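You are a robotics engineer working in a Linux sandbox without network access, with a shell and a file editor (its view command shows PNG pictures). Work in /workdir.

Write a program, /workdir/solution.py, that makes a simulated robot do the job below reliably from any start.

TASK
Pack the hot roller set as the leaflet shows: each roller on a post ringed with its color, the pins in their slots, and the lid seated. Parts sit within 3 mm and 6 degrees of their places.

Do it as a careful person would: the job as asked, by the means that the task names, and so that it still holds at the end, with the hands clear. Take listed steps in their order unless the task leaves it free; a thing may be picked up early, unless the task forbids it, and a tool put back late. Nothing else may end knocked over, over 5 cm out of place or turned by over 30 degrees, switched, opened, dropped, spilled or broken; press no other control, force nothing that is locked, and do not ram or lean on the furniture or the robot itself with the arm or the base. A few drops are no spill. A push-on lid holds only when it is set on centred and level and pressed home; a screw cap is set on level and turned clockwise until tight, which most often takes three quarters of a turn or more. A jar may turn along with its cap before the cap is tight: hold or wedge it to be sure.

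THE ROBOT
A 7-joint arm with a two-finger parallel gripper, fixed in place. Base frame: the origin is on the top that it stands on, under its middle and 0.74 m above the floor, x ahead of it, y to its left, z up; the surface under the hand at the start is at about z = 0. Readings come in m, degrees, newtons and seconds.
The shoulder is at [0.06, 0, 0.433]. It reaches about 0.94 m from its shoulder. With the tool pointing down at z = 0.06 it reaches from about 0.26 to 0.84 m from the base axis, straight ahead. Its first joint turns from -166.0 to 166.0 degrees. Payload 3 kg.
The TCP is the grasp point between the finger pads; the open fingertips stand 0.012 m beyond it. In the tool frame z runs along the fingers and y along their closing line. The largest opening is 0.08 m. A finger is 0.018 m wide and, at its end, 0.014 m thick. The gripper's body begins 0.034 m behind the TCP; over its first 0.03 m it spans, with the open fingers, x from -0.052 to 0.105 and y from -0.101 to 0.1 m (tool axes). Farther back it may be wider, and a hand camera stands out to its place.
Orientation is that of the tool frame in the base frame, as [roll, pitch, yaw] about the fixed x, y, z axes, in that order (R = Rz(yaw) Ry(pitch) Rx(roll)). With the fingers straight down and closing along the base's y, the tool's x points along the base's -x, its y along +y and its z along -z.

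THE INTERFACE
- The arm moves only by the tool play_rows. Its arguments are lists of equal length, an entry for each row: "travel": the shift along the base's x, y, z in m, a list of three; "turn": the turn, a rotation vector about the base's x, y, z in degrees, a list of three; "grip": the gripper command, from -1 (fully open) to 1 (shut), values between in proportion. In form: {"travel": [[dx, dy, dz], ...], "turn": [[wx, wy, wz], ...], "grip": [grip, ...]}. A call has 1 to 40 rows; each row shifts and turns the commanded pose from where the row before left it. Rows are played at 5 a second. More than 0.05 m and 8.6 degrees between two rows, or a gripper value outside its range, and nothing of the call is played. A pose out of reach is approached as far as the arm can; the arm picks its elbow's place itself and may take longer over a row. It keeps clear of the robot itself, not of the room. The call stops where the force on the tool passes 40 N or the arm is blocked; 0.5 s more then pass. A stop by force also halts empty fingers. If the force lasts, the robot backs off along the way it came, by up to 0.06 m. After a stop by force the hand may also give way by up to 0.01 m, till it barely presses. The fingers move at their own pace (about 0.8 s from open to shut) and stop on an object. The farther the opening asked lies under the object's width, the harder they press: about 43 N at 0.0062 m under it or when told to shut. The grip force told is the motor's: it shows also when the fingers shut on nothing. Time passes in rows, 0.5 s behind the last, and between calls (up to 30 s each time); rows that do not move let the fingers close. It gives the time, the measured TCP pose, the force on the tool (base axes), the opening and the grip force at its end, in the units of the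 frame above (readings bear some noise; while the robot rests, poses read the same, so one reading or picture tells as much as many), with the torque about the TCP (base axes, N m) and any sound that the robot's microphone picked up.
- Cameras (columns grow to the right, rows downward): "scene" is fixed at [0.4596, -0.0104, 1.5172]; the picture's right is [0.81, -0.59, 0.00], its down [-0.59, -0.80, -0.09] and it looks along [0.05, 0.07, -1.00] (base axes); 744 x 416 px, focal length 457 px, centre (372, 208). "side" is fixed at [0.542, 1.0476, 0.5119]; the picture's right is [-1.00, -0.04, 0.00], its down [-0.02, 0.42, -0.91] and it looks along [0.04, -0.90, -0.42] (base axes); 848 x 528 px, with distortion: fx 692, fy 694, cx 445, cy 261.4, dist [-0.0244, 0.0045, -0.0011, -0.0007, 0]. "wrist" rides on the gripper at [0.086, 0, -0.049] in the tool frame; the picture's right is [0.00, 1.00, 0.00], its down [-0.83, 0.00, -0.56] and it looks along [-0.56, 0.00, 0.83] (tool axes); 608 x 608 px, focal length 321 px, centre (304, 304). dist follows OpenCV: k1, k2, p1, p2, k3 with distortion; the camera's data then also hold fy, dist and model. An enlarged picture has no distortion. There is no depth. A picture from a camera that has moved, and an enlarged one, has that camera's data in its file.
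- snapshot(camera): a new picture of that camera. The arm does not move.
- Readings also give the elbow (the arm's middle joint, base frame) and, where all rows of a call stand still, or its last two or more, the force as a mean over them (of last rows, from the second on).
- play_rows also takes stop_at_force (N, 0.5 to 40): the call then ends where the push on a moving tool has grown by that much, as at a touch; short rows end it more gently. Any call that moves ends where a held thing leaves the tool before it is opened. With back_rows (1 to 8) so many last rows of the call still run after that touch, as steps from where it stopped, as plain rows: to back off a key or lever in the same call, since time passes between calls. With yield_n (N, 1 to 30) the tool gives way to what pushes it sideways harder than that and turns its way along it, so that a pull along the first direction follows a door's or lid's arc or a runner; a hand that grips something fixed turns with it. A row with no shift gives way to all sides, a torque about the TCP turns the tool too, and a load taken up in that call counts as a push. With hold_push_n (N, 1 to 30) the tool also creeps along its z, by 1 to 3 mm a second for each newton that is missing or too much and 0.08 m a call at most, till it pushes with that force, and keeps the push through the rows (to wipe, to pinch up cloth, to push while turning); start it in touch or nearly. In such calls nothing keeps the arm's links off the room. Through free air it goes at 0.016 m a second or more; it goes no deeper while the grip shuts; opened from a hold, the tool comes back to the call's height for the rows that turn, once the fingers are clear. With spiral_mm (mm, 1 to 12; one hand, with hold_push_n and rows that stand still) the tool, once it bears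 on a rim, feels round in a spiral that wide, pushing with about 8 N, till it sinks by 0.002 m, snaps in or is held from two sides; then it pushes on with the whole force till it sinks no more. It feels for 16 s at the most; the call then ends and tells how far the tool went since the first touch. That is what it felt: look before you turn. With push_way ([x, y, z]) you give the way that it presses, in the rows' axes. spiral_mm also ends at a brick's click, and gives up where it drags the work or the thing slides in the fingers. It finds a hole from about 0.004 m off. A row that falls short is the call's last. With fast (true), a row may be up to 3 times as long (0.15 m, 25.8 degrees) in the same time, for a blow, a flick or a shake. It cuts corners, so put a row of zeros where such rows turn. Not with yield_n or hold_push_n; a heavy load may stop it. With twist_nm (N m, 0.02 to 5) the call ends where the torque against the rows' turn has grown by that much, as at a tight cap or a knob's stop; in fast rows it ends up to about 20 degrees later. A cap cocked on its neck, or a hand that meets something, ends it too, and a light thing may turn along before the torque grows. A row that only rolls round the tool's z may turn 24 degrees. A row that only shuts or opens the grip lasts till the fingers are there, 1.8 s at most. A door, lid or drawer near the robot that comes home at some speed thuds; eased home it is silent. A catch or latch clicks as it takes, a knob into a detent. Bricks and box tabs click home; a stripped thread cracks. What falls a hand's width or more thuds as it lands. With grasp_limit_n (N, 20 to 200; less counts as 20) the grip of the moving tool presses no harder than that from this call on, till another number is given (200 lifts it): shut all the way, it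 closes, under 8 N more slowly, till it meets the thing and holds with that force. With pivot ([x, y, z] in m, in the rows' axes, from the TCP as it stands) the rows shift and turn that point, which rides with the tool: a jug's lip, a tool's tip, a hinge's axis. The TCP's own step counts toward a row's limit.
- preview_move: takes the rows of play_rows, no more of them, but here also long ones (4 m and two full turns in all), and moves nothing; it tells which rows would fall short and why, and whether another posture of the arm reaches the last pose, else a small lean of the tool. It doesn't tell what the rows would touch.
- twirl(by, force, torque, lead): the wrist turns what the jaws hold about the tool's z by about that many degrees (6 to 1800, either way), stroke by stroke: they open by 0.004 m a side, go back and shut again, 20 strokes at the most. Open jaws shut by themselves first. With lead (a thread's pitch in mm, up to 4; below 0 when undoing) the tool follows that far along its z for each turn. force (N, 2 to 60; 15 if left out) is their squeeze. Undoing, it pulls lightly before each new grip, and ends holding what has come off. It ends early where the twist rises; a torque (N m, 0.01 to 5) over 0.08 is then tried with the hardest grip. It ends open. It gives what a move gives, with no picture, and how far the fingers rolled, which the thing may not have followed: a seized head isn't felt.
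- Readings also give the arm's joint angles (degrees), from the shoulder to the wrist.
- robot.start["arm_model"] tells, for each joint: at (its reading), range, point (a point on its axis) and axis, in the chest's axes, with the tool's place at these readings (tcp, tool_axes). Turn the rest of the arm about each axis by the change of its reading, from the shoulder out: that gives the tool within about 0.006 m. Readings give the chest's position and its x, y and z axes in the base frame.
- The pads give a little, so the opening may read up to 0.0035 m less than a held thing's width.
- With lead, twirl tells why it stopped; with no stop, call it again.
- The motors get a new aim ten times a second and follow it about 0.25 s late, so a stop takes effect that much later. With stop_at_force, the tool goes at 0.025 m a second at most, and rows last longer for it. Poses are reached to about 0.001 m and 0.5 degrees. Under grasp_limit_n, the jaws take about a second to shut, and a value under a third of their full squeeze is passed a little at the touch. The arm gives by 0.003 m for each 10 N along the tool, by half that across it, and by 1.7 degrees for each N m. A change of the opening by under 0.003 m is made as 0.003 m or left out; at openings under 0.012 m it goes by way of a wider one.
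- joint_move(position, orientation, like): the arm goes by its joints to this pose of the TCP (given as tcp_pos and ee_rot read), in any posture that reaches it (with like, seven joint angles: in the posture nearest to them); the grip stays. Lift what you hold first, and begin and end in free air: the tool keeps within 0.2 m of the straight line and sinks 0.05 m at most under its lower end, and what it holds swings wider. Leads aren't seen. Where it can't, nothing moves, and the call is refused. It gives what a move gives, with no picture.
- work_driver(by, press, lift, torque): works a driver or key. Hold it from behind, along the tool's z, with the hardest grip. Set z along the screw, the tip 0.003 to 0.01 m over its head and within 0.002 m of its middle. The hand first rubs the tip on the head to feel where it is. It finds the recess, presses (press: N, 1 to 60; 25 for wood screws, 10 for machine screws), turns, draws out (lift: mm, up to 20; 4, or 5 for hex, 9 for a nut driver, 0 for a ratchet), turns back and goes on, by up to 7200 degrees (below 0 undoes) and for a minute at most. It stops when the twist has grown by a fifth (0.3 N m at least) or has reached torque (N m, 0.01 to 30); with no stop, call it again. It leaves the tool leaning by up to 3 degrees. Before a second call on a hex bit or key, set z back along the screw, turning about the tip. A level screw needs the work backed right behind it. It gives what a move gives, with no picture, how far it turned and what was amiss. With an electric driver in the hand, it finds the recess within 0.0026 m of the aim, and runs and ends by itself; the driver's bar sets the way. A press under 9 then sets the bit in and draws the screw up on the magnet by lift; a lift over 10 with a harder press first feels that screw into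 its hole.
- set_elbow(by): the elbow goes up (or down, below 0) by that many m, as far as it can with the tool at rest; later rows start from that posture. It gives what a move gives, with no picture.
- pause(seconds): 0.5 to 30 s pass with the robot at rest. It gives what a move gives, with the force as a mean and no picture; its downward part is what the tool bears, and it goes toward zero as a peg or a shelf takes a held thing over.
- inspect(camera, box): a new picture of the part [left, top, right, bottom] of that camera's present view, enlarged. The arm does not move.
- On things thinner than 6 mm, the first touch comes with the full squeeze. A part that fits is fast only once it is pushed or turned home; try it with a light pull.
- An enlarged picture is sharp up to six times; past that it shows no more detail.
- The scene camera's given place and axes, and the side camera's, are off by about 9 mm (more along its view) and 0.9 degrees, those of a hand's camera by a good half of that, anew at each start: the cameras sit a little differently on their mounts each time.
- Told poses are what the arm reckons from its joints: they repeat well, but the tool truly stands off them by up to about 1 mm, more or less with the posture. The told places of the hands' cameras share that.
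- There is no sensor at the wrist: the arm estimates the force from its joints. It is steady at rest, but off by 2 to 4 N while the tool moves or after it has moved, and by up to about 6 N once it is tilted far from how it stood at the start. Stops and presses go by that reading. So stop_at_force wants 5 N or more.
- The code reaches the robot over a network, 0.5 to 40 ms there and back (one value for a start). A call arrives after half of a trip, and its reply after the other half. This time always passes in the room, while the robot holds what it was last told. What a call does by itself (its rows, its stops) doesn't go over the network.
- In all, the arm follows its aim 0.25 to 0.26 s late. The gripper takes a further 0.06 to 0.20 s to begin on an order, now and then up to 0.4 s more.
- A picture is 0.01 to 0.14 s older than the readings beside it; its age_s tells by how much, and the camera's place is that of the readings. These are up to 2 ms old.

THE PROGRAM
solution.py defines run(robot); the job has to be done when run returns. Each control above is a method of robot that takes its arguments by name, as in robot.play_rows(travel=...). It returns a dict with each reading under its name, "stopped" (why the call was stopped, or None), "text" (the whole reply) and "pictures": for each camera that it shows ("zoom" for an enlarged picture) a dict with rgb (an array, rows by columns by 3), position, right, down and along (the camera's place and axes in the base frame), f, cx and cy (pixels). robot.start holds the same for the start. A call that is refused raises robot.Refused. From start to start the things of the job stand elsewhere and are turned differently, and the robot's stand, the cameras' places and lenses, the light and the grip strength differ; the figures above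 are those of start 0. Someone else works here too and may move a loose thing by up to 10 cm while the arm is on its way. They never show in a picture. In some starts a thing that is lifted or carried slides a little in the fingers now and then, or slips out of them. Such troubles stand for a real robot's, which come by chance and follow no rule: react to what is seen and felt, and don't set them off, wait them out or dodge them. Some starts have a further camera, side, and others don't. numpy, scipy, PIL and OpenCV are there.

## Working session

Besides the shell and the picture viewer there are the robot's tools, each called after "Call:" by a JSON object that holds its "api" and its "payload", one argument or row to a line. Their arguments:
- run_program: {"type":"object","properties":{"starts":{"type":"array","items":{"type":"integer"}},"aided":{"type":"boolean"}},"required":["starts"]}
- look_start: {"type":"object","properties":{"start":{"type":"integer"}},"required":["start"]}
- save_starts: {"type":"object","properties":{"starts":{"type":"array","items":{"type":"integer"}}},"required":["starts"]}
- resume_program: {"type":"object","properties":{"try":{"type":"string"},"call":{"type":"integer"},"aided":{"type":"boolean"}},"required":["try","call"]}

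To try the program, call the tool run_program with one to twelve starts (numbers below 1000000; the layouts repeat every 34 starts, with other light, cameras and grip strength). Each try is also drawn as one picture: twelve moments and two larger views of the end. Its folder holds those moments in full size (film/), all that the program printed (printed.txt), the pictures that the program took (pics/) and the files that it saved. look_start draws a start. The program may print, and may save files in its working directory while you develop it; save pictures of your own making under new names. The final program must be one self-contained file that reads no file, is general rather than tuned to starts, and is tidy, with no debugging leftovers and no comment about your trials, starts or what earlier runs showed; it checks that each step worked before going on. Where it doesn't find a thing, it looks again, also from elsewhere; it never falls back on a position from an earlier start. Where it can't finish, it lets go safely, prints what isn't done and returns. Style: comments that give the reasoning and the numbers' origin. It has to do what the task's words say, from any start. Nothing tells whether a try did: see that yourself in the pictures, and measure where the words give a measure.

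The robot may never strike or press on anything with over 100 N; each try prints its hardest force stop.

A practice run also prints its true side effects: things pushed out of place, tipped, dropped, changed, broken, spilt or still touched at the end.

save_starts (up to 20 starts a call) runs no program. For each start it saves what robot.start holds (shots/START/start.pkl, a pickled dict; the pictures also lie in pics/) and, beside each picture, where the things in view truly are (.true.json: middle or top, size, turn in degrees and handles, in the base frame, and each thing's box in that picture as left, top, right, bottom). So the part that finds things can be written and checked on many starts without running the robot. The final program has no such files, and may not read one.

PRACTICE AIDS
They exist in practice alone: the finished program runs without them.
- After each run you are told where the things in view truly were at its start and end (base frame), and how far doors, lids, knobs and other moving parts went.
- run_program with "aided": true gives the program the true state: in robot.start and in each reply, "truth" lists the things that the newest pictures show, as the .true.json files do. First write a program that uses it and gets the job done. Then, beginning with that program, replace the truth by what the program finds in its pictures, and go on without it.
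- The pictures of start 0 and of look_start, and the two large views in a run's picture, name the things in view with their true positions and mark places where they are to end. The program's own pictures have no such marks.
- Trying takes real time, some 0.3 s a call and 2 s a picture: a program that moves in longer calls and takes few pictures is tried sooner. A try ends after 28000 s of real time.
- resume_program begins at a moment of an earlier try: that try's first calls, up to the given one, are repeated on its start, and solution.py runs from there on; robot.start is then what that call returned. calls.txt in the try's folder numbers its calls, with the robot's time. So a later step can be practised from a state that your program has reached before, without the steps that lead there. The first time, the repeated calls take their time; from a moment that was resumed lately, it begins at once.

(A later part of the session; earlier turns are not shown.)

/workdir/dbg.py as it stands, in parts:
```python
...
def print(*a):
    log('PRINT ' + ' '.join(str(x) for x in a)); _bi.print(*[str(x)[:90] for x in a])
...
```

```bash
cd /workdir; cat src/e_*.py
```

```text
# ---------------------------------------------------------------------------------------------
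# Choosing grips

@dataclass(eq=False)
class Grasp:
    grip: np.ndarray     # the hand's pose in the part's frame
    width: float
    cost: float          # weighed against millimetres of clearance
    slack: float = 0.008                     # how much wider than the part the fingers come down

    @property
    def approach_gap(self):
        return min(self.width + self.slack, MAX_GAP)

    @property
    def view_gap(self):                      # wide enough to show a pin's neighbours
        return max(self.approach_gap, 0.056)

    @property
    def release_gap(self):                   # under 0.012 the jaws would open wider first
        return max(self.width + 0.006, 0.0125)


TILTS = (0, 10, -10, 20, -20, 30, -30, 40, -40, 50)      # about the closing line: pads stay flat


def tip_depth(tilt):
    """How far the fingertips' lowest corner lies under the TCP."""
    return 0.012 * np.cos(np.radians(tilt)) + 0.009 * abs(np.sin(np.radians(tilt)))


def top_grasps(kind):
    """Ways to hold a part from its top."""
    found = []
    for tilt in TILTS:
        if kind == 'lid':
            # The fingertips stay 5 mm over the lid's top, across the handle or end to end. A grip
            # off the middle wins a few millimetres of reach.
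            x, z = 0.005 * np.sin(np.radians(tilt)), LID[2][1] + 0.005 + tip_depth(tilt)
            holds = [(x + shift, z, 0, 0.016, abs(shift) * 333) for shift in (0, 0.015, -0.015)]
            holds += [(x, z, 90, 0.068, 3), (x + 0.004 * np.sign(tilt), z, 90, 0.068, 6)]
        elif kind == 'pin':
            # Across the head, which sets a leaning pin straight; end to end it would swivel.
            holds = [(0, PIN_HEIGHT + rise, 0, 0.006, 1000 * rise) for rise in (0, 0.003)]
        else:
            holds = [(0, ROLLER_HEIGHT - depth, 0, 2 * ROLLER_RADIUS[kind], cost)
                     for depth, cost in ((0.012, 0), (0.004, 2))]
        found += [Grasp(pose(yaw=yaw) @ pose((x, 0, z), 0, tilt), width, cost + abs(tilt) / 5)
                  for x, z, yaw, width, cost in holds]
    if kind == 'lid':                        # the lid is wide enough to meet a leaning hand
        top = box_surface(LID, 0.01)
        found = [grasp for grasp in found if Bulk(grasp.width).distance(grasp.grip, top) > 0.0015]
    return found


def side_grasps(kind):
    """Ways to hold a roller or pin that lies on the table, the fingertips 1.5 mm or more above it.

    A hand that leans by 45 degrees toward the part's top can set it upright by leaning as far the
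    other way. The other grips serve to lay it down again, better turned or more in the open.
    """
    found = []
    for tilt in (0, 15, -25, 30, 45):
        low = tip_depth(tilt) + 0.0015
        if kind == 'pin':                    # only the fingertips' lowest corner reaches its head
            corner = apply(pose(tilt=tilt), (0.009 * np.sign(tilt), 0, -0.012))[0]
            holds = [(0.054 - side * corner, low, 90 - 90 * side, 0.023) for side in (-1, 1)]
        else:                                # raised by 8 mm, the pads still reach past its axis
            radius = ROLLER_RADIUS[kind]
            holds = [(spot, max(radius, low), yaw, 2 * radius)
                     for spot in (0.058, 0.05, 0.031, 0.004) for yaw in (0, 180)]
            holds += [(0.031, radius + 0.008, yaw, 2 * radius) for yaw in (0, 180)]
            # End to end. On the heater's deck, the highest of these clears the packed rollers.
            holds += [(0.031, max(z, low), yaw, ROLLER_HEIGHT)
                      for yaw in (90, -90) for z in (radius, radius + 0.008, 0.031)]
        found += [Grasp(np.linalg.inv(lying(kind)) @ pose((spot - 0.031, 0, z), yaw, tilt), width,
                        abs(tilt) / 15 + 100 * abs(spot - 0.045) + 600 * (z - low), 0.012)
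                  for spot, z, yaw, width in holds]
    return found


def grasps(part):
    return top_grasps(part.kind) + (side_grasps(part.kind)
                                    if part.askew and part.kind != 'lid' else [])


def symmetries(kind):
    return [pose(yaw=yaw) for yaw in range(0, 360, 15 if kind in ROLLER_RADIUS else 180)]


def leanings(frame, angle):
    """A pin's pose, upright and leaning either way in the play of its slot."""
    pivot = pose((0, 0, 0.008))
    return [frame @ pivot @ pose(roll=lean) @ np.linalg.inv(pivot) for lean in (0, angle, -angle)]


def around(obstacles, frame):
    """Those that the hand or the forearm could meet while the hand is at frame."""
    return obstacles[np.linalg.norm(obstacles[:, :2] - frame[:2, 3], axis=1) < 0.45]


def straddling(hand, part):
    """The hand's pose shifted so that its fingers come down on both sides of a part as it is."""
    return hand @ pose((0, local(hand, middle(part.kind, part.frame))[1], 0))


# ---------------------------------------------------------------------------------------------
# Choosing the next move

# How far a part is into its seat when it is home. Two fifths of that are enough to guide it, so a
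# roller or a pin may be let go early where the hand has no room. A pin always is: the fingers then
# stay above its neighbours.
ENGAGEMENT = {'pin': 0.023, **dict.fromkeys(ROLLER_RADIUS, POST_TOP - DECK[2][1])}
DROPS = {kind: np.linspace(0, 0.6 * depth, 5) for kind, depth in ENGAGEMENT.items()}
DROPS.update(pin=DROPS['pin'][-1:], lid=(0,))
# How far the play of a slot lets a pin lean, and the hand with it: in the rack, and in the heater
# while it is less than half-way in. That wins reach and room near the arm's foot.
RACK_PLAY, SEAT_PLAY = 6, 8


@dataclass
class Plan:
    part: Part
    seat: int                                # None: the part is only moved, for a better grip
    grasp: Grasp
    pick: np.ndarray                         # poses of the hand
    place: np.ndarray
    drop: float
    merit: float

    @property
    def kind(self):
        return self.part.kind

    @property
    def held(self):
        """The part's pose in the hand's frame."""
        return np.linalg.inv(self.grasp.grip)

    @property
    def draws_rack(self):
        return self.seat is None and self.kind == 'pin' and not self.part.askew


class Planner:
    def __init__(self, world, arm):
        self.world, self.arm = world, arm
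        self.table = []                      # (view, where it shows the bare table)
        self.mishaps = []                    # poses of the hand in plans that went wrong
        self.verdicts = {}                   # the robot's answers on poses of the hand
        self.drawn_from = []                 # where the rack stood each time that it was slid

    def options(self, frames, kind, grasp, room, drops=(0,)):
        """(merit, hand pose, drop) for each way to hold a part at one of these poses, best first.

        drop is how far above its pose the part has to be let go for the hand to keep clear, and
        room(hand, drop) gives the clearance then. Merit is counted in millimetres of clearance.
        """
        options = []
        for frame, turn in itertools.product(frames, symmetries(kind)):
            hand = frame @ turn @ grasp.grip
            # The hand comes from above: it leans by 70 degrees at most, and by 35 along its pads.
            if hand[2, 2] < 0.34 or abs(hand[2, 1]) > 0.57 or arm_line(hand) is None:
                continue
            mishaps = sum(apart(hand, old) < 0.015 and turned(hand, old) < 8
                          for old in self.mishaps)
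            price = (5 * mishaps + 2 * (frame is not frames[0]) + 10 * abs(hand[2, 1])
                     + abs(wrist_turn(hand) - 20) / 100 + 4 * (wrist_bend(hand) < -28))
            for drop in drops:
                clearance = room(hand, drop)
                if clearance > 0.001:
                    options.append((1000 * min(clearance, 0.008) - 300 * (drop - drops[0]) - price,
                                    hand, drop))
                if clearance > 0.006:
                    break
        return sorted(options, key=lambda option: -option[0])

    def picks(self, part, choices, shift=(0, 0, 0)):
        """The options of each grasp for taking a part up, from its place or shifted from there."""
        world, frames, company = self.world, [part.frame], [part]
        if part in world.racked():           # the fingers will be threaded in between the pins
            frames, company = leanings(world.slot(part), RACK_PLAY), world.racked()
        frames = [pose(shift) @ frame for frame in frames]
        part = Part(part.kind, pose(shift) @ part.frame)
        obstacles = around(world.obstacles(but=company), part.frame)

        def options(grasp):
            high, low = Bulk(grasp.view_gap), Bulk(grasp.approach_gap)

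            def room(hand, _):
                stops = [hand, straddling(hand, part)] if len(frames) > 1 else [hand]
                return min([high.clearance(backed_off(hand, HOVER), obstacles)]
                           + [low.clearance(stop, obstacles) for stop in stops])
            return self.options(frames, part.kind, grasp, room)
        return {grasp: options(grasp) for grasp in choices}

    def places(self, part, frames, choices, drops=(0,)):
        """The options of each grasp for putting a part down at one of these poses."""
        world, kind = self.world, part.kind
        # Packed pins are loose in their slots: the fingers only have to miss them while shut.
        pins = [seat for seat in world.filled if SEATS[seat][0] == kind == 'pin']
        loose = np.vstack([np.empty((0, 3))] + [apply(world.seat(i), packed(kind)) for i in pins])
        firm = around(world.obstacles(but=pins + ([part] if part.askew else [])), frames[0])
        # A part on the heater has to pass over its neighbours.
        foot = apply(frames[0], solid(kind))[:, 2].min()
        rise = max(HOVER, CRUISE - foot) if foot > 0.02 else HOVER

        def options(grasp):
            opened, shut = Bulk(grasp.release_gap), Bulk(grasp.width)

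            def room(hand, drop):
                if shut.distance(raised(hand, drop), loose) < 0.001:
                    return 0
                return min(opened.clearance(raised(hand, z), firm) for z in (rise, drop))
            return self.options(frames, kind, grasp, room, drops)
        return {grasp: options(grasp) for grasp in choices}

    @staticmethod
    def combine(part, seat, picks, places):
        """Plans that take a part up and put it down with one and the same grip."""
        return [Plan(part, seat, grasp, pick, place, drop, up + down - grasp.cost)
                for grasp in places for up, pick, _ in picks[grasp][:3]
                for down, place, drop in places[grasp][:3]]

    def reaches(self, hand):
        key = hand.round(4).tobytes()
        if key not in self.verdicts:
            high = raised(hand, HOVER)
            outside = high.copy()
            outside[:3, 3] = cartesian(0.45, polar(hand[:3, 3])[1], 0.25)
            self.verdicts[key] = self.arm.can_follow(
                leg(self.arm.hand, outside) + leg(outside, high) + leg(high, hand))
        return self.verdicts[key]

    def best(self, plans):
        """The best plan that the robot's own preview passes, or None."""
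        for plan in sorted(plans, key=lambda plan: -plan.merit)[:60]:
            if self.reaches(plan.pick) and self.reaches(raised(plan.place, plan.drop)):
                return plan
        return None

    def free_spots(self, part, taken):
        """Bare places at an easy radius where a part can be set down, the nearest first."""
        obstacles = np.vstack([self.world.obstacles(but=[part]), *taken])
        obstacles = obstacles[obstacles[:, 2] < 0.15]
        # A lying part needs room for a leaning hand as well.
        size = LID[0][1] if part.kind == 'lid' else 0.07 if part.askew else 0.02
        spots = [pose(cartesian(radius, bearing, 0)) for bearing in range(-90, 91, 6)
                 for radius in np.arange(0.4 if part.askew else 0.32, 0.66, 0.04)]
        for spot in sorted(spots, key=lambda spot: apart(spot, part.frame)):
            if np.linalg.norm(obstacles[:, :2] - spot[:2, 3], axis=1).min() > size + 0.035:
                ring = apply(spot, circle(size + 0.03, 0))
                bare = [view.sample(image * view.clear, ring) for view, image in self.table]
                if np.max(bare, 0).mean() > 0.9 and apart(spot, part.frame) > 0.05:
                    yield spot

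    def regrip(self, part, picks, taken=()):
        """A plan to set a part down in the open, clear of taken points: upright, if it can be."""
        kind = part.kind
        picks = {grasp: options for grasp, options in picks.items() if options}
        spots = list(itertools.islice(self.free_spots(part, taken), 0, 24, 3)) if picks else []
        frames = [spot @ pose(yaw=angles(part.frame)[0]) for spot in spots if kind != 'pin']
        # The hand will lean toward a lying part's top, which it can't do away from the arm's base.
        frames += [spot @ pose(yaw=polar(spot[:3, 3])[1] + turn) @ lying(kind)
                   for spot in spots for turn in (160, 90) if part.askew and kind != 'lid']
        plans = (self.best(self.combine(part, None, picks, self.places(part, [frame], picks)))
                 for frame in frames)
        return next(filter(None, plans), None)

    def make_room(self, hemmed):
        """A plan to move a roller or the lid that keeps the hand off a part, or None."""
        world, loose, centre = self.world, self.world.loose, middle(hemmed.kind, hemmed.frame)
        gaps = {part: cdist(apply(part.frame, solid(part.kind))[:, :2], [centre[:2]]).min()
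                for part in loose if part is not hemmed and part.kind != 'pin'}
        # The hand's body stands out by 0.1 on both sides of the fingers.
        near = [part for part in sorted(gaps, key=gaps.get) if gaps[part] < 0.12]
        needed = [centre + circle(radius, 0) for radius in (0.04, 0.08, 0.12)]
        world.loose = [part for part in loose if part not in near]
        would_help = near and self.choose_among([hemmed])
        world.loose = loose
        plans = (self.regrip(part, self.picks(part, grasps(part)), needed) for part in near)
        return next(filter(None, plans), None) if would_help else None

    def aside(self, plan):
        """A plan to stand a roller that doesn't go onto its post in the open, or None.

        In a leaning hand it may have swivelled into line with the fingers. Held half-way between
        the two attitudes, it leans too little to fall over, whichever of them it has.
        """
        if plan.seat is None or plan.kind not in ROLLER_RADIUS:
            return None
        grip = plan.grasp.grip
        halfway = Grasp(grip @ pose(tilt=-angles(grip)[1] / 2), plan.grasp.width, 0)
        return self.regrip(Part(plan.kind, plan.part.frame), {halfway: [(0, plan.pick, 0)]})

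    def draw(self, hemmed):
        """A plan to slide the rack a little, by one of its pins, so that another one gets room."""
        world, choices = self.world, top_grasps('pin')
        if world.rack is None or len(self.drawn_from) > 2:
            return None
        pins, home = world.racked(), (self.drawn_from + [world.rack])[0]
        others = world.obstacles(but=pins + ['rack'])
        ends = [hemmed, max(pins, key=lambda pin: apart(pin.frame, hemmed.frame))]

        def merit(shift):                    # of the pin that is then worst off
            return min(max((options[0][0] - grasp.cost for grasp, options
                            in self.picks(pin, choices, shift).items() if options), default=-99)
                       for pin in ends) - 100 * np.linalg.norm(shift)

        def drawn(pick, shift):
            # Pulled off its middle, the rack lags by the 7 degrees of play that a pin's legs have
            # in their slot; the hand leads by as much.
            lever = np.cross(world.rack[:3, 3] - pick[:3, 3], shift)[2] / 0.03 ** 2
            return pose(shift) @ swivelled(pick, 7 * np.clip(lever, -1, 1))

        # The rack has to stay well within 5 cm of where it stood.
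        shifts = [shift for radius in (0.015, 0.03) for shift in circle(radius, 0, 12)
                  if apart(pose(shift) @ world.rack, home) < 0.041
                  and box_distance(RACK, local(pose(shift) @ world.rack, others)).min() > 0.008]
        shifts = sorted([np.zeros(3)] + shifts, key=merit, reverse=True)
        for shift in itertools.takewhile(np.any, shifts):
            plan = self.best([
                Plan(pin, None, grasp, pick, drawn(pick, shift), 0,
                     room - grasp.cost - 50 * apart(pin.frame, world.rack))
                for pin in pins for grasp, options in self.picks(pin, choices).items()
                for room, pick, _ in options
                if Bulk(grasp.approach_gap).clearance(drawn(pick, shift), others) > 0.004])
            if plan is not None:
                return plan
        return None

    def choose_among(self, parts):
        """Room only shrinks as the heater fills, so the part or seat with the least goes first."""
        world, kind, askew, choices = self.world, parts[0].kind, parts[0].askew, grasps(parts[0])
        picks = {part: self.picks(part, choices) for part in parts}
        usable = [grasp for grasp in choices if any(picks[part][grasp] for part in parts)]
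        places = {seat: self.places(parts[0], leanings(world.seat(seat), SEAT_PLAY) if kind == 'pin'
                                    else [world.seat(seat)], usable, DROPS[kind])
                  for seat in world.open_seats(kind)}
        plans = [plan for part in parts for seat in places
                 for plan in self.combine(part, seat, picks[part], places[seat])]
        groups = [(part, [plan for plan in plans if plan.part is part]) for part in parts]
        groups += [(None, [plan for plan in plans if plan.seat == seat]) for seat in places]
        for part, group in sorted(groups, key=lambda entry: max(
                (plan.merit for plan in entry[1]), default=-np.inf)):
            plan = self.best(group)
            if part is not None and (askew or kind != 'pin'):
                plan = plan or self.regrip(part, picks[part])
            elif part is not None and (plan is None or plan.merit < 0):
                plan = self.draw(part) or plan
            if plan is not None:
                return plan
        return None

    def choose(self, kind):
        """The next move toward packing a part of this kind, or None; those askew come first."""
        parts = self.world.parts(kind)
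        batches = [[part] for part in parts if part.askew]
        batches.append([part for part in parts if not part.askew])
        plans = itertools.chain(map(self.choose_among, filter(None, batches)),
                                map(self.make_room, parts))
        return next(filter(None, plans), None)
```

```bash
cd /workdir; cat src/d_motion.py
```

```text
# ---------------------------------------------------------------------------------------------
# Where the hand can go

HOVER = 0.06             # above a grip: the camera sees the part there, clear of the fingertips
CRUISE = 0.12            # nothing loose is higher than 0.111, so hand and load travel above this
INNER = 0.33             # at this radius the hand can turn freely beside the arm's foot
WRIST_TURN = (-105, 195)                     # hand's yaw less its bearing: joint 7, with a margin
TOUCH = 10               # N: well over the force reading's drift of 2 to 4 N


def wrist_turn(hand):
    """The hand's yaw less its bearing, counted without a jump inside the range of joint 7."""
    return (angles(hand)[0] - polar(hand[:3, 3])[1] + 135) % 360 - 135


def backed_off(hand, distance):
    """As nearly straight above as the hand can go while its pads stay in their planes."""
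    up = (0, 0, 1) - hand[2, 1] * hand[:3, 1]
    return pose(distance * up / np.linalg.norm(up)) @ hand


def arm_line(hand):
    """Joint 7, joint 6, the forearm's end and the raised elbow; None if out of reach."""
    up = hand[:3, 2]
    top = hand[:3, 3] + WRIST_HEIGHT * up
    across = (SHOULDER - top) - (SHOULDER - top) @ up * up
    across /= np.linalg.norm(across) + 1e-9
    wrist = top + WRIST_OFFSET * across
    span = np.linalg.norm(wrist - SHOULDER)
    turn = (np.degrees(np.arctan2(across @ hand[:3, 1], -across @ hand[:3, 0])) + 135) % 360 - 135
    # Joint 4 folds the arm to a span of 0.2125; asked for less, the arm turns its wrist over.
    if not (0.215 < span < UPPER_ARM + FOREARM - 0.0015 and WRIST_TURN[0] <= turn <= WRIST_TURN[1]):
        return None
    line = (wrist - SHOULDER) / span
    along = (UPPER_ARM ** 2 - FOREARM ** 2 + span ** 2) / (2 * span)
    rise = np.array([0, 0, 1]) - line[2] * line
    rise *= np.sqrt(UPPER_ARM ** 2 - along ** 2) / np.linalg.norm(rise)
    return top, wrist, wrist + FOREARM_BEND * np.cross(across, up), SHOULDER + along * line + rise


def wrist_bend(hand):
    """Joint 6, which ends at -33. Joint 5's axis is 12 degrees off the line of the forearm."""
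    top, wrist, _, elbow = arm_line(hand)
    back = (elbow - wrist) / FOREARM
    return np.degrees(np.arctan2(back @ (wrist - top) / WRIST_OFFSET, back @ hand[:3, 2])) - 12


class Bulk:
    """The room that the hand takes up at some opening, and the part of a plan if it carries one."""

    def __init__(self, gap, carried=None):
        self.groups = [(np.eye(4), np.array(finger_boxes(gap) + list(HAND_BODY), float))]
        if carried is not None:
            points = solid(carried.kind)
            self.groups.append((carried.held, np.stack([points.min(0), points.max(0)], 1)[None]))

    def lowest(self, hand):
        return min((apply(hand @ frame, boxes.mean(2))[:, 2]
                    - np.ptp(boxes, axis=2) / 2 @ np.abs((hand @ frame)[2, :3])).min()
                   for frame, boxes in self.groups)

    def lifted(self, hand, floor):
        """The pose straight above at which nothing hangs lower than floor."""
        return raised(hand, max(0, floor - self.lowest(hand)))

    def distance(self, hand, points):
        """From the nearest of these points, up to 0.03."""
        room = 0.03
        for frame, boxes in self.groups:
            spots = local(hand @ frame, points)
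            near = (spots > boxes[..., 0].min(0) - room) & (spots < boxes[..., 1].max(0) + room)
            room = box_distance(boxes, spots[near.all(1)]).min(initial=room)
        return room

    def clearance(self, hand, obstacles):
        """The least room round hand, load and forearm, up to 0.03; -1 if out of reach."""
        line = arm_line(hand)
        if line is None:
            return -1.0
        lowest = self.lowest(hand)
        room = min(lowest, self.distance(hand, obstacles[obstacles[:, 2] > lowest - 0.03]))
        links = np.vstack([np.linspace(*line[:2], 3), np.linspace(*line[2:], 10)])
        underside = links[:, 2].min() - LINK_RADIUS
        high = obstacles[obstacles[:, 2] > underside - 0.03]
        high = high[polar(high.T)[0] > 0.2]  # the arm keeps its links clear of its own foot
        return min(room, underside, cdist(links, high).min(initial=1) - LINK_RADIUS)


def leg(start, goal):
    """Poses from start to goal, a row apart, on a straight line that bends round the arm's foot.

    A straight line between two places on the table can't meet a wall, as an arc could.
    """
    def coordinates(hand):
        return np.array([*polar(hand[:3, 3]), hand[2, 3], wrist_turn(hand), *angles(hand)[1:]])

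    first, last = coordinates(start), coordinates(goal)
    share = np.linspace(0, 1, 200)
    radius, bearing, z, turn, tilt, roll = (first + np.outer(share, last - first)).T
    sweep = np.radians(np.clip(abs(last[1] - first[1]), 0.01, 170))
    chord = first[0] * last[0] * np.sin(sweep) / (first[0] * np.sin(share * sweep)
                                                  + last[0] * np.sin((1 - share) * sweep))
    radius = np.maximum(chord, np.interp(share, (0, 1), np.minimum((first[0], last[0]), INNER)))
    places = cartesian(radius, bearing, z).T
    turns = np.c_[bearing + turn, tilt, roll]
    # A row may be 0.05 m and 8.6 degrees long; these steps stay well under that.
    effort = np.maximum(np.linalg.norm(np.diff(places, axis=0), axis=1) / 0.035,
                        np.abs(np.diff(turns, axis=0)).sum(1) / 7.5) + 1e-9
    effort = np.append(0, np.cumsum(effort))
    stations = np.linspace(0, effort[-1], int(effort[-1]) + 2)[1:]
    rows = np.stack([np.interp(stations, effort, column) for column in np.c_[places, turns].T], 1)
    return [pose(row[:3], *row[3:]) for row in rows]


def routes(start, goal, bulk, obstacles):
    """Ways from start to goal with room for the hand and its load, the most direct first.

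    Each rises straight up, crosses over at some height and radius, and comes straight down.
    """
    def crossing(hand, height, outer, upright):
        via = bulk.lifted(pose(hand[:3, 3], angles(hand)[0]) if upright else hand, height)
        radius, bearing = polar(via[:3, 3])
        via[:3, 3] = cartesian(np.clip(radius, INNER * (outer < 1), outer), bearing, via[2, 3])
        return via

    def risen(hand, floor):                  # beside its foot the arm can't fold far enough
        tops = (bulk.lifted(hand, level) for level in np.linspace(floor, 0, 13))
        return next((top for top in tops if arm_line(top) is not None), hand)

    def through(*stops):
        return [hand for a, b in zip(stops, stops[1:]) if not np.allclose(a, b, atol=1e-5)
                for hand in leg(a, b)]

    if apart(start, goal) < 0.02 and turned(start, goal) < 12:
        yield leg(start, goal)
    # A steep hand may have no room to rise, or have to right itself on the way.
    for floor, upright in itertools.product((CRUISE, 0), (False, True)):
        first, last = risen(start, floor), risen(goal, floor)
        ends = min(bulk.clearance(hand, obstacles) for hand in (first, last))
        needed = np.clip(ends - 0.003, -0.002, 0.012)
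        for rise, outer in itertools.product((0.015, 0.06, 0.11, 0.17), (1, 0.65, 0.5, INNER)):
            across = through(first, crossing(start, CRUISE + rise, outer, upright),
                             crossing(goal, CRUISE + rise, outer, upright), last)
            if all(bulk.clearance(hand, obstacles) >= needed for hand in across):
                yield through(start, first) + across + through(last, goal) + [goal]


class Setback(Exception):
    """A step went wrong in a way that another look and another try may mend."""


class Arm:
    """The robot's controls, in poses of the hand."""

    SQUEEZE = 30         # N: firm for parts of a few grams, and shuts the jaws gently

    def __init__(self, robot):
        self.robot, self.reading = robot, robot.start
        self.grip = 1 - 2 * min(self.gap / MAX_GAP, 1)
        self.wary = False                    # after a bump: every move is slow and ends at a touch

    @property
    def hand(self):
        frame = pose(self.reading['tcp_pos'], *self.reading['ee_rot'][::-1])
        frame[:3, :3] = frame[:3, :3] @ TOOL_TO_HAND
        return frame

    @property
    def gap(self):
        return self.reading['finger_gap']

    def rows(self, path):
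        steps = list(zip([self.hand] + path, path))
        turns = Rotation.from_matrix([b[:3, :3] @ a[:3, :3].T for a, b in steps])
        return {'travel': [(b[:3, 3] - a[:3, 3]).tolist() for a, b in steps],
                'turn': turns.as_rotvec(degrees=True).tolist(), 'grip': [self.grip] * len(steps)}

    def can_follow(self, path):
        outline = path[::-1][::len(path) // 39 + 1][::-1]
        try:
            return 'would fall short' not in self.robot.preview_move(**self.rows(outline))
        except self.robot.Refused:           # longer than a preview may be
            return False

    def follow(self, path, force=None):
        """Plays a path, and a row at rest so that the readings settle; gives why it stopped.

        With a force to stop at, the arm goes slowly.
        """
        limit = {'stop_at_force': force or 2 * TOUCH} if force or self.wary else {}
        rows = self.rows(path + path[-1:])
        for first in range(0, len(path) + 1, 40):
            piece = {name: values[first:first + 40] for name, values in rows.items()}
            self.reading = self.robot.play_rows(**piece, **limit)
            if self.reading['stopped']:
                return self.reading['stopped']
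        return None

    def move(self, goal, force=None):
        return self.follow(leg(self.hand, goal), force)

    def set_gap(self, gap):
        self.grip = 1 - 2 * min(gap / MAX_GAP, 1)
        self.reading = self.robot.play_rows(travel=[[0, 0, 0]], turn=[[0, 0, 0]], grip=[self.grip],
                                            grasp_limit_n=self.SQUEEZE)

    def wait(self, seconds):
        self.reading = self.robot.pause(seconds=seconds)

    @property
    def twisted(self):
        """Rows let the joints drift: joint 3 swings the elbow out, joint 5 turns the wrist over."""
        return (np.abs(self.reading['joint angles'])[[2, 4]] > (60, 90)).any()

    def untwist(self, bearing):
        """Goes by the joints to a posture with the elbow up and the wrist straight."""
        self.reading = self.robot.joint_move(
            position=cartesian(0.45, bearing, 0.38).tolist(), orientation=[180, 0, bearing - 180],
            like=[bearing, -12, 0, 140, 0, 52, 0])

    def raise_elbow(self):
        """The elbow sags sideways on long swings; the reach is reckoned with it up."""
        line = arm_line(self.hand)
        sag = 0 if line is None else float(line[-1][2] - self.reading['elbow'][2])
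        if sag > 0.012:
            self.reading = self.robot.set_elbow(by=sag)
```

```bash
cd /workdir; cat src/f_job.py
```

```text
# ---------------------------------------------------------------------------------------------
# The job

# Radius and first bearing of the rounds of pictures; each shows the table from other places.
SWEEPS = ((0.31, 90), (0.36, 105), (0.42, 90))
# Shifts along and across the pads with which a part is lowered in turn, until it goes in. Posts
# and slots take a part from 2.5 mm off.
FEELING = ((0, 0), (0.002, 0), (-0.002, 0), (0, 0.002), (0, -0.002), (0.004, 0), (-0.004, 0))
PATIENCE = 16            # steps in a row that may pass without another part packed


def name(kind):
    return f'{kind} roller' if kind in ROLLER_RADIUS else kind


class Job:
    def __init__(self, robot):
        self.robot, self.arm, self.camera, self.world = robot, Arm(robot), Camera(), World()
        self.planner = Planner(self.world, self.arm)
        self.sweeps = itertools.cycle(SWEEPS)
        self.surveyed = False
        self.stuck = False                   # the last step failed without the hand having moved
        self.kind = None                     # the leaflet's step in hand
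        self.carried = None                  # the plan, while its part is in the fingers
        self.doubt = None                    # a kind of part and a place, to be looked at first

    # -- moving and looking

    @property
    def bulk(self):
        return Bulk(self.arm.gap, self.carried)

    def route(self, goal):
        ways = routes(self.arm.hand, goal, self.bulk, self.world.obstacles())
        return next((path for path in itertools.islice(ways, 8) if self.arm.can_follow(path)), None)

    def travel(self, goal, path=None):
        path = path or self.route(goal)
        if path is None:
            raise Setback('there is no free way for the arm')
        stopped = self.arm.follow(path)
        self.check_hold(stopped)
        self.arm.wary |= bool(stopped)
        if stopped or np.linalg.norm(self.arm.hand[:3, 3] - goal[:3, 3]) > 0.005:
            raise Setback('the arm did not arrive')
        self.arm.raise_elbow()

    def straighten(self):
        """A move by the joints swings wide, so it is begun above the leaflet's top if it can be."""
        bearing = float(polar(self.arm.hand[:3, 3])[1])
        self.planner.verdicts.clear()
        try:
            self.travel(pose(cartesian(0.45, bearing, 0.38), bearing))
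        except Setback:
            self.arm.move(self.bulk.lifted(self.arm.hand, LEAFLET_HEIGHT + 0.1), TOUCH)
        with contextlib.suppress(self.robot.Refused):
            self.arm.untwist(bearing)

    def go_over(self, point, height, turn=None, past=0.025):
        """Takes the camera above a point, as near to this height and wrist turn as there is room.

        The camera looks down just behind the TCP, which therefore goes a little past the point.
        """
        turn = wrist_turn(self.arm.hand) if turn is None else turn
        radius, bearing = polar(point)
        bulk, obstacles = self.bulk, self.world.obstacles()

        def suits(hand):
            # The camera sees from straight down the hand to the fingertips, 50 degrees further on.
            ahead, aside, below = (local(hand, point) - CAMERA) * (1, 1, -1)
            return (0 < ahead < 1.1 * below and abs(aside) < 0.6 * below
                    and bulk.clearance(hand, obstacles) > 0.02)

        changes = itertools.product(range(-90, 181, 30), (0, 0.06, 0.12),
                                    (0, -0.08, -0.16, 0.05, 0.1, 0.15), (0, 25))
        changes = sorted(changes, key=lambda change: np.abs(
            np.subtract(change, (turn, 0, 0, 0)) / (30, 0.06, 0.06, 12)).sum())
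        hands = (pose(cartesian(radius + outward, bearing, height + rise), bearing + option, tilt)
                 @ pose((past, 0, 0)) for option, rise, outward, tilt in changes)
        for hand in itertools.islice(filter(suits, hands), 16):
            path = self.route(hand)
            if path is not None:
                return self.travel(hand, path)
        raise Setback('there is no place to look from')

    def picture(self):
        load = self.carried and apply(self.carried.held, body(self.carried.kind))
        picture = self.robot.snapshot(camera='wrist')['pictures']['wrist']
        return View(self.camera, picture, self.arm.hand, self.arm.gap, load)

    def look(self):
        view = self.picture()
        self.world.update(view)
        return view

    def sweep(self):
        """Pictures all round, from above the leaflet's top; each shows what the last one hid."""
        radius, end = next(self.sweeps)
        bearings = range(-end, end + 1, 30)
        for bearing in bearings[::-1] if polar(self.arm.hand[:3, 3])[1] > 0 else bearings:
            self.travel(pose(cartesian(radius, bearing, 0.38), bearing, 8))
            if self.arm.gap < MAX_GAP - 0.005:
                self.arm.set_gap(MAX_GAP)
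            yield self.picture()

    # -- getting to know the table

    def survey(self):
        world = self.world
        self.arm.move(self.bulk.lifted(self.arm.hand, LEAFLET_HEIGHT + 0.1))
        views = list(self.sweep())
        self.camera.mount = np.zeros(6)
        # The white fingers give a first balance, a rough one while the mount's error is unknown.
        fingers = lattice([-0.005], np.array([-1, 1]) * (MAX_GAP / 2 + 0.018),
                          np.linspace(0.012, 0.022, 20))
        self.camera.balance(views, [apply(view.hand, fingers) for view in views])
        for view in views:
            view.develop()
        world.heater = find_heater(views, world.filled)
        world.leaflet = None if world.heater is None else find_leaflet(views, world.heater)
        if world.leaflet is None:
            raise Setback('the heater or the leaflet is not to be seen')
        self.calibrate()
        for view in views:
            view.develop()
        better = find_leaflet(views, world.heater)
        world.leaflet = world.leaflet if better is None else better
        for view in views:
            world.update(view)
        self.planner.table = list(zip(views, table_likeness(views, world.heater)))
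        self.surveyed = True
        for kind in KINDS:                   # a part that wasn't seen might be run into
            if world.missing(kind) > 0:
                self.seek(kind, None)

    def calibrate(self):
        """A mount that is off makes the heater seem to move as the hand turns round it."""
        world, views = self.world, []
        for turn, along, height in ((-90, 0.05, 0.24), (0, -0.05, 0.2),
                                    (90, 0.05, 0.2), (180, -0.05, 0.24)):
            self.go_over(apply(world.heater, (along, 0, 0)), height, turn)
            views.append(self.picture())
        # The mount's error and that of the heater's first place add up to 25 mm, or 40 pixels.
        world.heater, share = fit(views, heater_shape(world.filled), world.heater, ON_TABLE,
                                  reaches=(40, 30, 22, 14, 10, 7, 5, 3, 2, 2), calibrate=True)
        if share < 0.75:
            raise Setback('the pictures of the heater do not agree')
        # The pin block, between its slots, is a white that lies in the same light as the parts.
        block = apply(world.heater, lattice(np.linspace(0.104, 0.123, 5),
                                            np.linspace(-0.036, 0.036, 4), [PIN_BLOCK[2][1]]))
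        self.camera.balance(views, [block[view.shows(block)] for view in views])

    def find_heater_again(self):
        world = self.world
        for turn in (0, 90, -90):
            self.go_over(world.heater[:3, 3], 0.36, turn)
            view = self.picture()
            if world.measure_heater([view]):
                return
            guess = find_heater([view], world.filled)
            if guess is not None and world.measure_heater([view], guess):
                return
        raise Setback('the heater is not where it was')

    def search(self, near):
        """Pictures of ever more of the table: round a place, if one is given, then all over."""
        for height, turn in ((0.2, None), (0.28, 120), (0.28, 0)) if near is not None else ():
            self.go_over(near, height, turn)
            yield self.picture()
        yield from self.sweep()

    def seek(self, kind, near):
        """Looks for a part until one is found, or none is missing."""
        world, examined = self.world, []
        wanted = max(world.missing(kind) - 1, 0)
        for view in self.search(near):
            world.update(view)
            for hint in world.hints(view, kind)[:2]:
                if (world.missing(kind) > wanted
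                        and sum(np.linalg.norm(hint - old) < 0.04 for old in examined) < 2):
                    examined.append(hint)
                    with contextlib.suppress(Setback):
                        self.examine(kind, hint)
            if world.missing(kind) <= wanted:
                return
        raise Setback(f'a {name(kind)} is not to be seen')

    def examine(self, kind, point):
        """Measures a part in any attitude, in slanting views from four sides."""
        world, missing, views = self.world, self.world.missing(kind), []
        turns = (-90, 0, 90, 180)
        for turn in turns if wrist_turn(self.arm.hand) < 45 else turns[::-1]:
            self.go_over(point, 0.3 if kind == 'lid' else 0.2, turn, past=-0.05)
            views.append(self.look())
            if world.missing(kind) < missing:                # it simply stands there
                return
        if apart(pose(point), world.heater) < 0.25:          # the part may have struck it
            world.measure_heater(views)
            # Or it is home. From one side, a bare post's tip can pass for a roller's dot.
            for seat in world.open_seats(kind):
                if sum(world.is_seated(views[:count], seat) for count in (1, 2, 3, 4)) > 2:
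                    return world.filled.add(seat)
        evidence = [world.evidence(view, kind) for view in views]
        frame = locate(views, evidence, kind, point, world.heater)
        if frame is not None:
            world.adopt(kind, frame)

    def verify(self, seats):
        """Looks, from here and then from other sides, until each seat is seen to hold its part."""
        world, views = self.world, []
        for turn in (None, 0, 90, 180):
            point = np.mean([world.seat(seat)[:3, 3] for seat in seats], axis=0)
            if turn is not None:             # a slanting view shows a part that sits too high
                self.go_over(point, 0.3 if len(SEATS) - 1 in seats else 0.22, turn, past=-0.05)
            views.append(self.look())
            world.measure_heater(views[-2:])
            seats = [seat for seat in seats if not world.is_seated(views, seat)]
            if not seats:
                return
        world.filled -= set(seats)
        kind = SEATS[seats[0]][0]
        self.doubt = kind, point
        raise Setback(f'a {name(kind)} is not seated')

    # -- one part

    def mistrust(self, part):
        """Has a part's place looked at again; one that is askew has to be measured anew."""
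        self.doubt = part.kind, middle(part.kind, part.frame)
        if part.askew and part in self.world.loose:
            self.world.loose.remove(part)

    def approach(self, plan):
        """Brings the open hand over the part and measures it anew; False if the plan is void."""
        world, old = self.world, plan.part
        self.arm.set_gap(plan.grasp.view_gap)
        stood = world.slot(old) if old in world.racked() else old.frame
        self.travel(backed_off(plan.pick, HOVER))
        view = self.look()
        if old.askew:                        # it has just been measured, and from four sides
            return old in world.loose
        seen = [part for part in world.parts(old.kind) if part.seen_in is view]
        part = min(seen, key=lambda part: apart(part.frame, old.frame), default=None)
        if old in world.loose:
            world.loose.remove(old)
        if part is None or apart(part.frame, old.frame) > 0.01:
            self.planner.mishaps.append(plan.pick)           # it may show better from elsewhere
            if world.missing(old.kind) > 0:
                self.mistrust(old)
            return False
        racked = world.racked()
        stands = world.slot(part) if part in racked else part.frame
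        stands = min((stands @ turn for turn in symmetries(part.kind)),
                     key=lambda frame: turned(frame, stood))
        pick = stands @ np.linalg.inv(stood) @ plan.pick
        room = Bulk(plan.grasp.approach_gap).clearance(pick, world.obstacles(
            but=racked if part in racked else [part]))
        if turned(stands, stood) > 8 or room < 0:
            return False
        if plan.draws_rack:
            plan.place = pick @ np.linalg.inv(plan.pick) @ plan.place
        plan.part, plan.pick = part, pick
        return True

    def lower_round(self, plan):
        """Takes the open fingers down round the part; False if they come to bear on something."""
        arm, bulk, obstacles = self.arm, Bulk(plan.grasp.approach_gap), self.world.obstacles()
        # Two pins that lean together leave just a finger's thickness between them.
        entry = max((straddling(plan.pick, plan.part) @ pose((0, y, 0))
                     for y in sorted(np.linspace(-0.0035, 0.0035, 15), key=abs)),
                    key=lambda hand: round(bulk.distance(hand, obstacles), 4))
        height = HOVER - 0.01
        for y in (0, 0.0015, -0.0015):
            goal = entry @ pose((0, y, 0))
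            arm.move(backed_off(goal, height))
            arm.move(goal, TOUCH)
            height = arm.hand[2, 3] - goal[2, 3]
            if height < 0.003:
                if apart(goal, plan.pick) > 0.001:
                    arm.move(plan.pick, TOUCH)
                return True
            height += 0.008
            arm.move(backed_off(goal, height))
        return False

    def tip_away(self, plan):
        """Tips a pin away from one that it leans against, with the fingertips on its head."""
        arm, pin = self.arm, plan.part
        for other in self.world.racked():
            # Upright, the heads are 30 mm apart; a finger needs 21 mm, and some to spare.
            if other is not pin and apart(other.frame, pin.frame) < 0.026:
                side = -np.sign(local(straddling(plan.pick, pin), middle('pin', other.frame))[1])
                over = straddling(plan.pick, pin) @ pose((0, 0.003 * side, 0))
                arm.set_gap(0)
                arm.move(raised(over, 0.022))
                arm.move(over, TOUCH)
                # The arm gives by 1.5 mm under 5 N, which is enough to drag the head along.
                arm.move(raised(arm.hand, -0.0015) @ pose((0, 0.01 * side, 0)), 2 * TOUCH)
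                return

    def grip(self, plan):
        arm, part = self.arm, plan.part
        arm.set_gap(plan.grasp.approach_gap)
        if self.lower_round(plan):
            arm.set_gap(0)
            if abs(arm.gap - plan.grasp.width) < 0.004:      # the pads give by up to 0.0035
                return
            arm.set_gap(max(arm.gap + 0.006, plan.grasp.approach_gap))
        elif part in self.world.racked():
            self.tip_away(plan)
        arm.move(backed_off(arm.hand, plan.pick[2, 3] + HOVER - arm.hand[2, 3]), TOUCH)
        self.mistrust(part)
        raise Setback(f'the fingers did not get hold of the {name(part.kind)}')

    def check_hold(self, stopped=None):
        """Makes sure that the carried part, if any, is still between the fingers."""
        if self.carried is None:
            return
        if stopped:                          # the fingers may not have closed on nothing yet
            self.arm.set_gap(0)
        if self.arm.gap < 0.002:
            kind, self.carried = self.carried.kind, None
            self.doubt = kind, self.arm.hand[:3, 3]
            self.arm.wait(3)                 # for it to come to rest
            raise Setback(f'the {name(kind)} slipped out of the fingers')

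    def draw_rack(self, plan):
        """Slides the rack along by the pin that is in the fingers."""
        arm, world = self.arm, self.world
        self.planner.drawn_from.append(world.rack)
        # Off the slot's floor the pin doesn't press the rack onto the table. The 30 rows start
        # and end softly, or the other pins would be shaken against each other.
        start, way = raised(plan.pick, 0.004), (plan.place - plan.pick)[:3, 3]
        lead = angles(plan.place @ np.linalg.inv(plan.pick))[0]
        arm.move(start)
        arm.follow([pose(way * share) @ swivelled(start, lead * share)
                    for share in np.sin(np.linspace(0, np.pi / 2, 30)) ** 2], 2 * TOUCH)
        arm.move(raised(arm.hand, -0.003))
        shift = pose(np.append((arm.hand - plan.pick)[:2, 3], 0))
        world.rack = shift @ world.rack
        for pin in world.racked():
            pin.frame, pin.distance = shift @ pin.frame, np.inf
        arm.set_gap(plan.grasp.release_gap)
        arm.move(backed_off(arm.hand, HOVER))
        self.doubt = 'pin', world.rack[:3, 3]

    def lift(self, plan):
        self.world.loose.remove(plan.part)
        self.carried = plan
        # Slowly at first, so that the part slides off whatever it touches.
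        self.check_hold(self.arm.move(raised(plan.pick, 0.03), TOUCH))
        self.check_hold(self.arm.move(raised(plan.pick, HOVER)))

    def aim(self, plan):
        """Looks at the part's place from straight above it; gives the hand's goal."""
        world, goal = self.world, plan.place
        if plan.seat is None:
            self.travel(self.bulk.lifted(goal, HOVER))
            self.look()
            if self.bulk.distance(goal, world.obstacles()) < 0:
                raise Setback('the place is not free')
            return goal
        over_heater = np.linalg.inv(world.heater) @ goal
        self.travel(self.bulk.lifted(goal, CRUISE))
        if not world.measure_heater([self.picture()]):
            self.find_heater_again()
        goal = plan.place = world.heater @ over_heater
        if apart(goal, self.arm.hand) > 0.01 or turned(goal, self.arm.hand) > 8:
            self.travel(self.bulk.lifted(goal, CRUISE))
            world.measure_heater([self.picture()])
            goal = plan.place = world.heater @ over_heater
        if Bulk(plan.grasp.width).clearance(raised(goal, plan.drop), world.obstacles()) < -0.002:
            raise Setback('there is no room for the hand at the seat')
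        return goal

    def put(self, plan):
        """Lowers the part under a force limit; where it meets an edge, tries again close by."""
        arm, kind = self.arm, plan.kind
        # It may have slid down in the fingers by 5 mm. A touch higher up than this is a miss.
        limit = 0.012
        if plan.seat is not None and kind != 'lid':
            limit = ENGAGEMENT[kind] - (0.005 if kind == 'pin' else 0.016)
        for x, y in FEELING:
            goal = self.aim(plan)
            goal = pose(apply(pose(yaw=angles(goal)[0]), (x, y, 0))) @ goal
            self.check_hold(arm.move(raised(goal, arm.hand[2, 3] - goal[2, 3] - 0.005)))
            # The arm gives by 3 mm under 10 N, which presses the lid home. The last 10 mm go in
            # short rows, for a soft touch.
            press = 0.003 if kind == 'lid' else 0.001
            last = [raised(goal, plan.drop + z) for z in np.linspace(0.01, -press, 9)]
            self.check_hold(arm.follow(leg(arm.hand, last[0]) + last[1:], TOUCH))
            if arm.hand[2, 3] - goal[2, 3] < limit:
                return self.let_go()
            self.check_hold(arm.move(raised(arm.hand, 0.02)))
        raise Setback(f'the {name(kind)} does not go into its place')

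    def let_go(self):
        plan, self.carried = self.carried, None
        self.arm.set_gap(plan.grasp.release_gap)
        self.doubt = plan.kind, middle(plan.kind, self.arm.hand @ plan.held)
        self.arm.move(backed_off(self.arm.hand, HOVER + 0.01 - plan.drop))

    def put_back(self):
        """Sets the carried part down: aside, where it came from or, failing that, right here."""
        arm, pick, aside = self.arm, self.carried.pick, self.planner.aside(self.carried)
        if aside is not None:
            self.carried = aside
            with contextlib.suppress(Setback):
                return self.put(aside)
        if self.carried is not None:
            with contextlib.suppress(Setback):
                self.travel(raised(pick, HOVER))
        if self.carried is not None:
            arm.move(raised(arm.hand, pick[2, 3] - arm.hand[2, 3]), TOUCH)
            self.let_go()

    def handle(self, plan):
        if not self.approach(plan):
            return
        self.grip(plan)
        if plan.draws_rack:
            return self.draw_rack(plan)
        self.lift(plan)
        self.put(plan)
        if plan.seat is not None:
            self.world.filled.add(plan.seat)
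            self.doubt, self.arm.wary, self.planner.mishaps = None, False, []
            self.verify([plan.seat])

    # -- the whole of it

    def begin(self, kind):
        """What is due before a step of the leaflet."""
        world = self.world
        if kind == 'pin' and world.parts(kind):              # seen from afar, they can't be parted
            self.doubt = kind, np.mean([pin.frame[:3, 3] for pin in world.parts(kind)], axis=0)
        if kind == 'lid':                                    # nothing can be mended under it
            self.go_over(world.heater[:3, 3], 0.22, past=-0.05)
            self.verify(sorted(world.filled))
        self.kind = kind

    def step(self):
        """Does the next thing that the state of the table calls for."""
        world = self.world
        if self.carried is not None:
            return self.put_back()
        if self.arm.twisted or self.stuck:
            self.straighten()
        if not self.surveyed:
            return self.survey()
        kind = next(filter(world.open_seats, KINDS))
        if kind != self.kind:
            self.begin(kind)
        if self.doubt is not None or not world.parts(kind):
            doubt, self.doubt = self.doubt or (kind, None), None
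            return self.seek(*doubt)
        plan = self.planner.choose(kind)
        if plan is None:
            self.mistrust(max(world.parts(kind), key=lambda part: (part.askew, part.distance)))
            raise Setback(f'no grip leaves room for the {name(kind)}')
        try:
            self.handle(plan)
        except Setback:
            self.planner.mishaps += [plan.pick, plan.place]
            raise

    def pack(self):
        most = idle = 0
        while len(self.world.filled) < len(SEATS) and idle < PATIENCE:
            before = self.arm.hand
            try:
                self.step()
                self.stuck = False
            except (Setback, self.robot.Refused) as trouble:
                print(f'Setback: {trouble}.')
                self.stuck = np.allclose(before, self.arm.hand, atol=0.002)
            except (ValueError, cv2.error) as trouble:       # the next pictures may serve better
                print(f'Setback: a measurement gave no result ({trouble}).')
            idle = 0 if len(self.world.filled) > most else idle + 1
            most = max(most, len(self.world.filled))

    def wind_up(self):
        """Leaves the hand empty and clear of everything, and says how far the job got."""
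        with contextlib.suppress(Setback, self.robot.Refused):
            if self.carried is not None:
                self.put_back()
            self.arm.move(self.bulk.lifted(self.arm.hand, CRUISE + HOVER), TOUCH)
        left = [f'{len(self.world.open_seats(kind))} x {name(kind)}'
                for kind in filter(self.world.open_seats, KINDS)]
        print(f'Not done; still to be packed: {", ".join(left)}.' if left
              else 'Done: all rollers and pins are packed and the lid is seated.')


def run(robot):
    job = Job(robot)
    try:
        job.pack()
    finally:
        job.wind_up()
```

```bash
cd /workdir; awk '{print substr($0,1,170)}' runs/039_start200/calls.txt | sed -n '1,3p'; awk '{print substr($0,1,170)}' runs/039_start200/calls.txt | grep -nE "(17[0-9]|18[0-9]|19[0-9]|20[0-9])\.[0-9]" | head -70
```

```text
1 1.2 s play_rows
2 1.2 s preview_move
3 5.2 s play_rows
116:116 170.0 s preview_move
117:117 172.5 s play_rows
118:118 172.6 s snapshot
119:119 173.6 s play_rows
120:120 177.9 s play_rows
121:121 178.7 s play_rows
122:122 179.6 s play_rows
123:123 180.9 s play_rows
124:124 181.0 s snapshot
125:125 181.2 s preview_move
126:126 182.8 s play_rows
127:127 182.8 s snapshot
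128:128 183.1 s preview_move
129:129 186.7 s play_rows
130:130 186.7 s snapshot
131:131 186.9 s preview_move
132:132 190.5 s play_rows
133:133 190.5 s snapshot
134:134 190.8 s preview_move
135:135 196.7 s play_rows
136:136 198.3 s joint_move
137:137 198.4 s preview_move
138:138 200.5 s play_rows
139:139 200.6 s snapshot
140:140 203.0 s preview_move
141:141 203.0 s preview_move
142:142 204.0 s play_rows
143:143 204.0 s preview_move
144:144 207.6 s play_rows
145:145 207.6 s snapshot
146:146 208.7 s play_rows
147:147 209.6 s play_rows
```

```bash
cd /workdir; cat > solution.py <<'EOF'
def run(robot):
    print(robot.start['text'])
EOF
sed -n 100,124p runs/039_start200/calls.txt; grep -n "ROLLER_RADIUS =" -r src
```

```text
100 151.3 s play_rows
101 152.8 s play_rows
102 154.1 s play_rows
103 154.2 s snapshot
104 156.7 s preview_move
105 156.7 s preview_move
106 157.7 s play_rows
107 157.8 s preview_move
108 161.1 s play_rows
109 161.1 s snapshot
110 162.2 s play_rows
111 163.2 s play_rows
112 165.9 s play_rows
113 167.0 s play_rows
114 169.0 s play_rows
115 169.9 s play_rows
116 170.0 s preview_move
117 172.5 s play_rows
118 172.6 s snapshot
119 173.6 s play_rows
120 177.9 s play_rows
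121 178.7 s play_rows
122 179.6 s play_rows
123 180.9 s play_rows
124 181.0 s snapshot
src/a_geometry.py:24:ROLLER_RADIUS = {'jumbo': 0.020, 'large': 0.0165, 'small': 0.013}
```

Call:
{"api": "resume_program", "payload": {
  "try": "039_start200",
  "call": 122
}}

```text
start 200: the program ran to its end; ended at 180 s after 0 calls; force stops 0; side effects: hr jumbo is still touched; picture: runs/040_start200/film.png
truly, at the start (base frame, m): roller heater middle [0.372, 0.096, 0.046], turned 116.0 degrees; jumbo roller middle [0.46, -0.161, 0.031], turned -37.0 degrees; jumbo roller middle [0.21, -0.045, 0.031], turned -89.0 degrees; jumbo roller middle [0.215, -0.391, 0.031], turned 34.0 degrees; jumbo roller middle [0.359, -0.142, 0.031], turned 35.0 degrees; large roller middle [0.133, -0.429, 0.031], turned 5.0 degrees; large roller middle [0.272, -0.205, 0.031], turned 42.0 degrees; large roller middle [0.062, -0.272, 0.031], turned -65.0 degrees; small roller middle [0.207, -0.306, 0.031], turned -145.0 degrees; small roller middle [0.102, -0.313, 0.031], turned -38.0 degrees; roller pin middle [0.559, 0.163, 0.035], turned -139.0 degrees; roller pin middle [0.578, 0.14, 0.035], turned -139.0 degrees; roller pin middle [0.598, 0.117, 0.035], turned -139.0 degrees; roller pin middle [0.615, 0.097, 0.035], turned -139.0 degrees; roller pin middle [0.635, 0.074, 0.035], turned -139.0 degrees; roller lid middle [0.753, 0.278, 0.051], turned 76.0 degrees
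truly, at the end (base frame, m): roller heater middle [0.372, 0.096, 0.046], turned 116.0 degrees; jumbo roller middle [0.343, 0.082, 0.077], turned 49.0 degrees; jumbo roller middle [0.319, 0.133, 0.077], turned -33.0 degrees; jumbo roller middle [0.366, 0.033, 0.077], turned 149.0 degrees; jumbo roller middle [0.391, -0.016, 0.078], turned 15.0 degrees; large roller middle [0.133, -0.429, 0.031], turned 5.0 degrees; large roller middle [0.272, -0.205, 0.031], turned 42.0 degrees; large roller middle [0.062, -0.272, 0.031], turned -65.0 degrees; small roller middle [0.207, -0.306, 0.031], turned -145.0 degrees; small roller middle [0.102, -0.313, 0.031], turned -38.0 degrees; roller pin middle [0.559, 0.163, 0.035], turned -139.0 degrees; roller pin middle [0.578, 0.14, 0.035], turned -139.0 degrees; roller pin middle [0.598, 0.117, 0.035], turned -139.0 degrees; roller pin middle [0.615, 0.097, 0.035], turned -139.0 degrees; roller pin middle [0.635, 0.074, 0.035], turned -139.0 degrees; roller lid middle [0.753, 0.278, 0.051], turned 76.0 degrees
time_s: 179.6
tcp_pos: [0.3886, -0.018, 0.0988]
ee_rot: [-179.8, 0.3, 160.3]
wrist_force: [-1.2, -3.3, -0.2]
mean force: [-1.23, -1.78, 0.07]
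torque: [0.28, 0.14, -0.06]
finger_gap: 0.0451
grip_force: 0.2
joint angles: [-2.0, 22.2, 4.9, 162.5, 24.5, -5.3, -2.1]
elbow: [0.2559, 0.0002, 0.6939]
joints allow a turn about the tool's z of: [160.0, -280.0]
chest position: [-0.0001, -0.0, 0.4331]
chest axes: [[1.0, 0.0, 0.0], [0.0, 1.0, 0.0], [0.0, 0.0, 1.0]]
```

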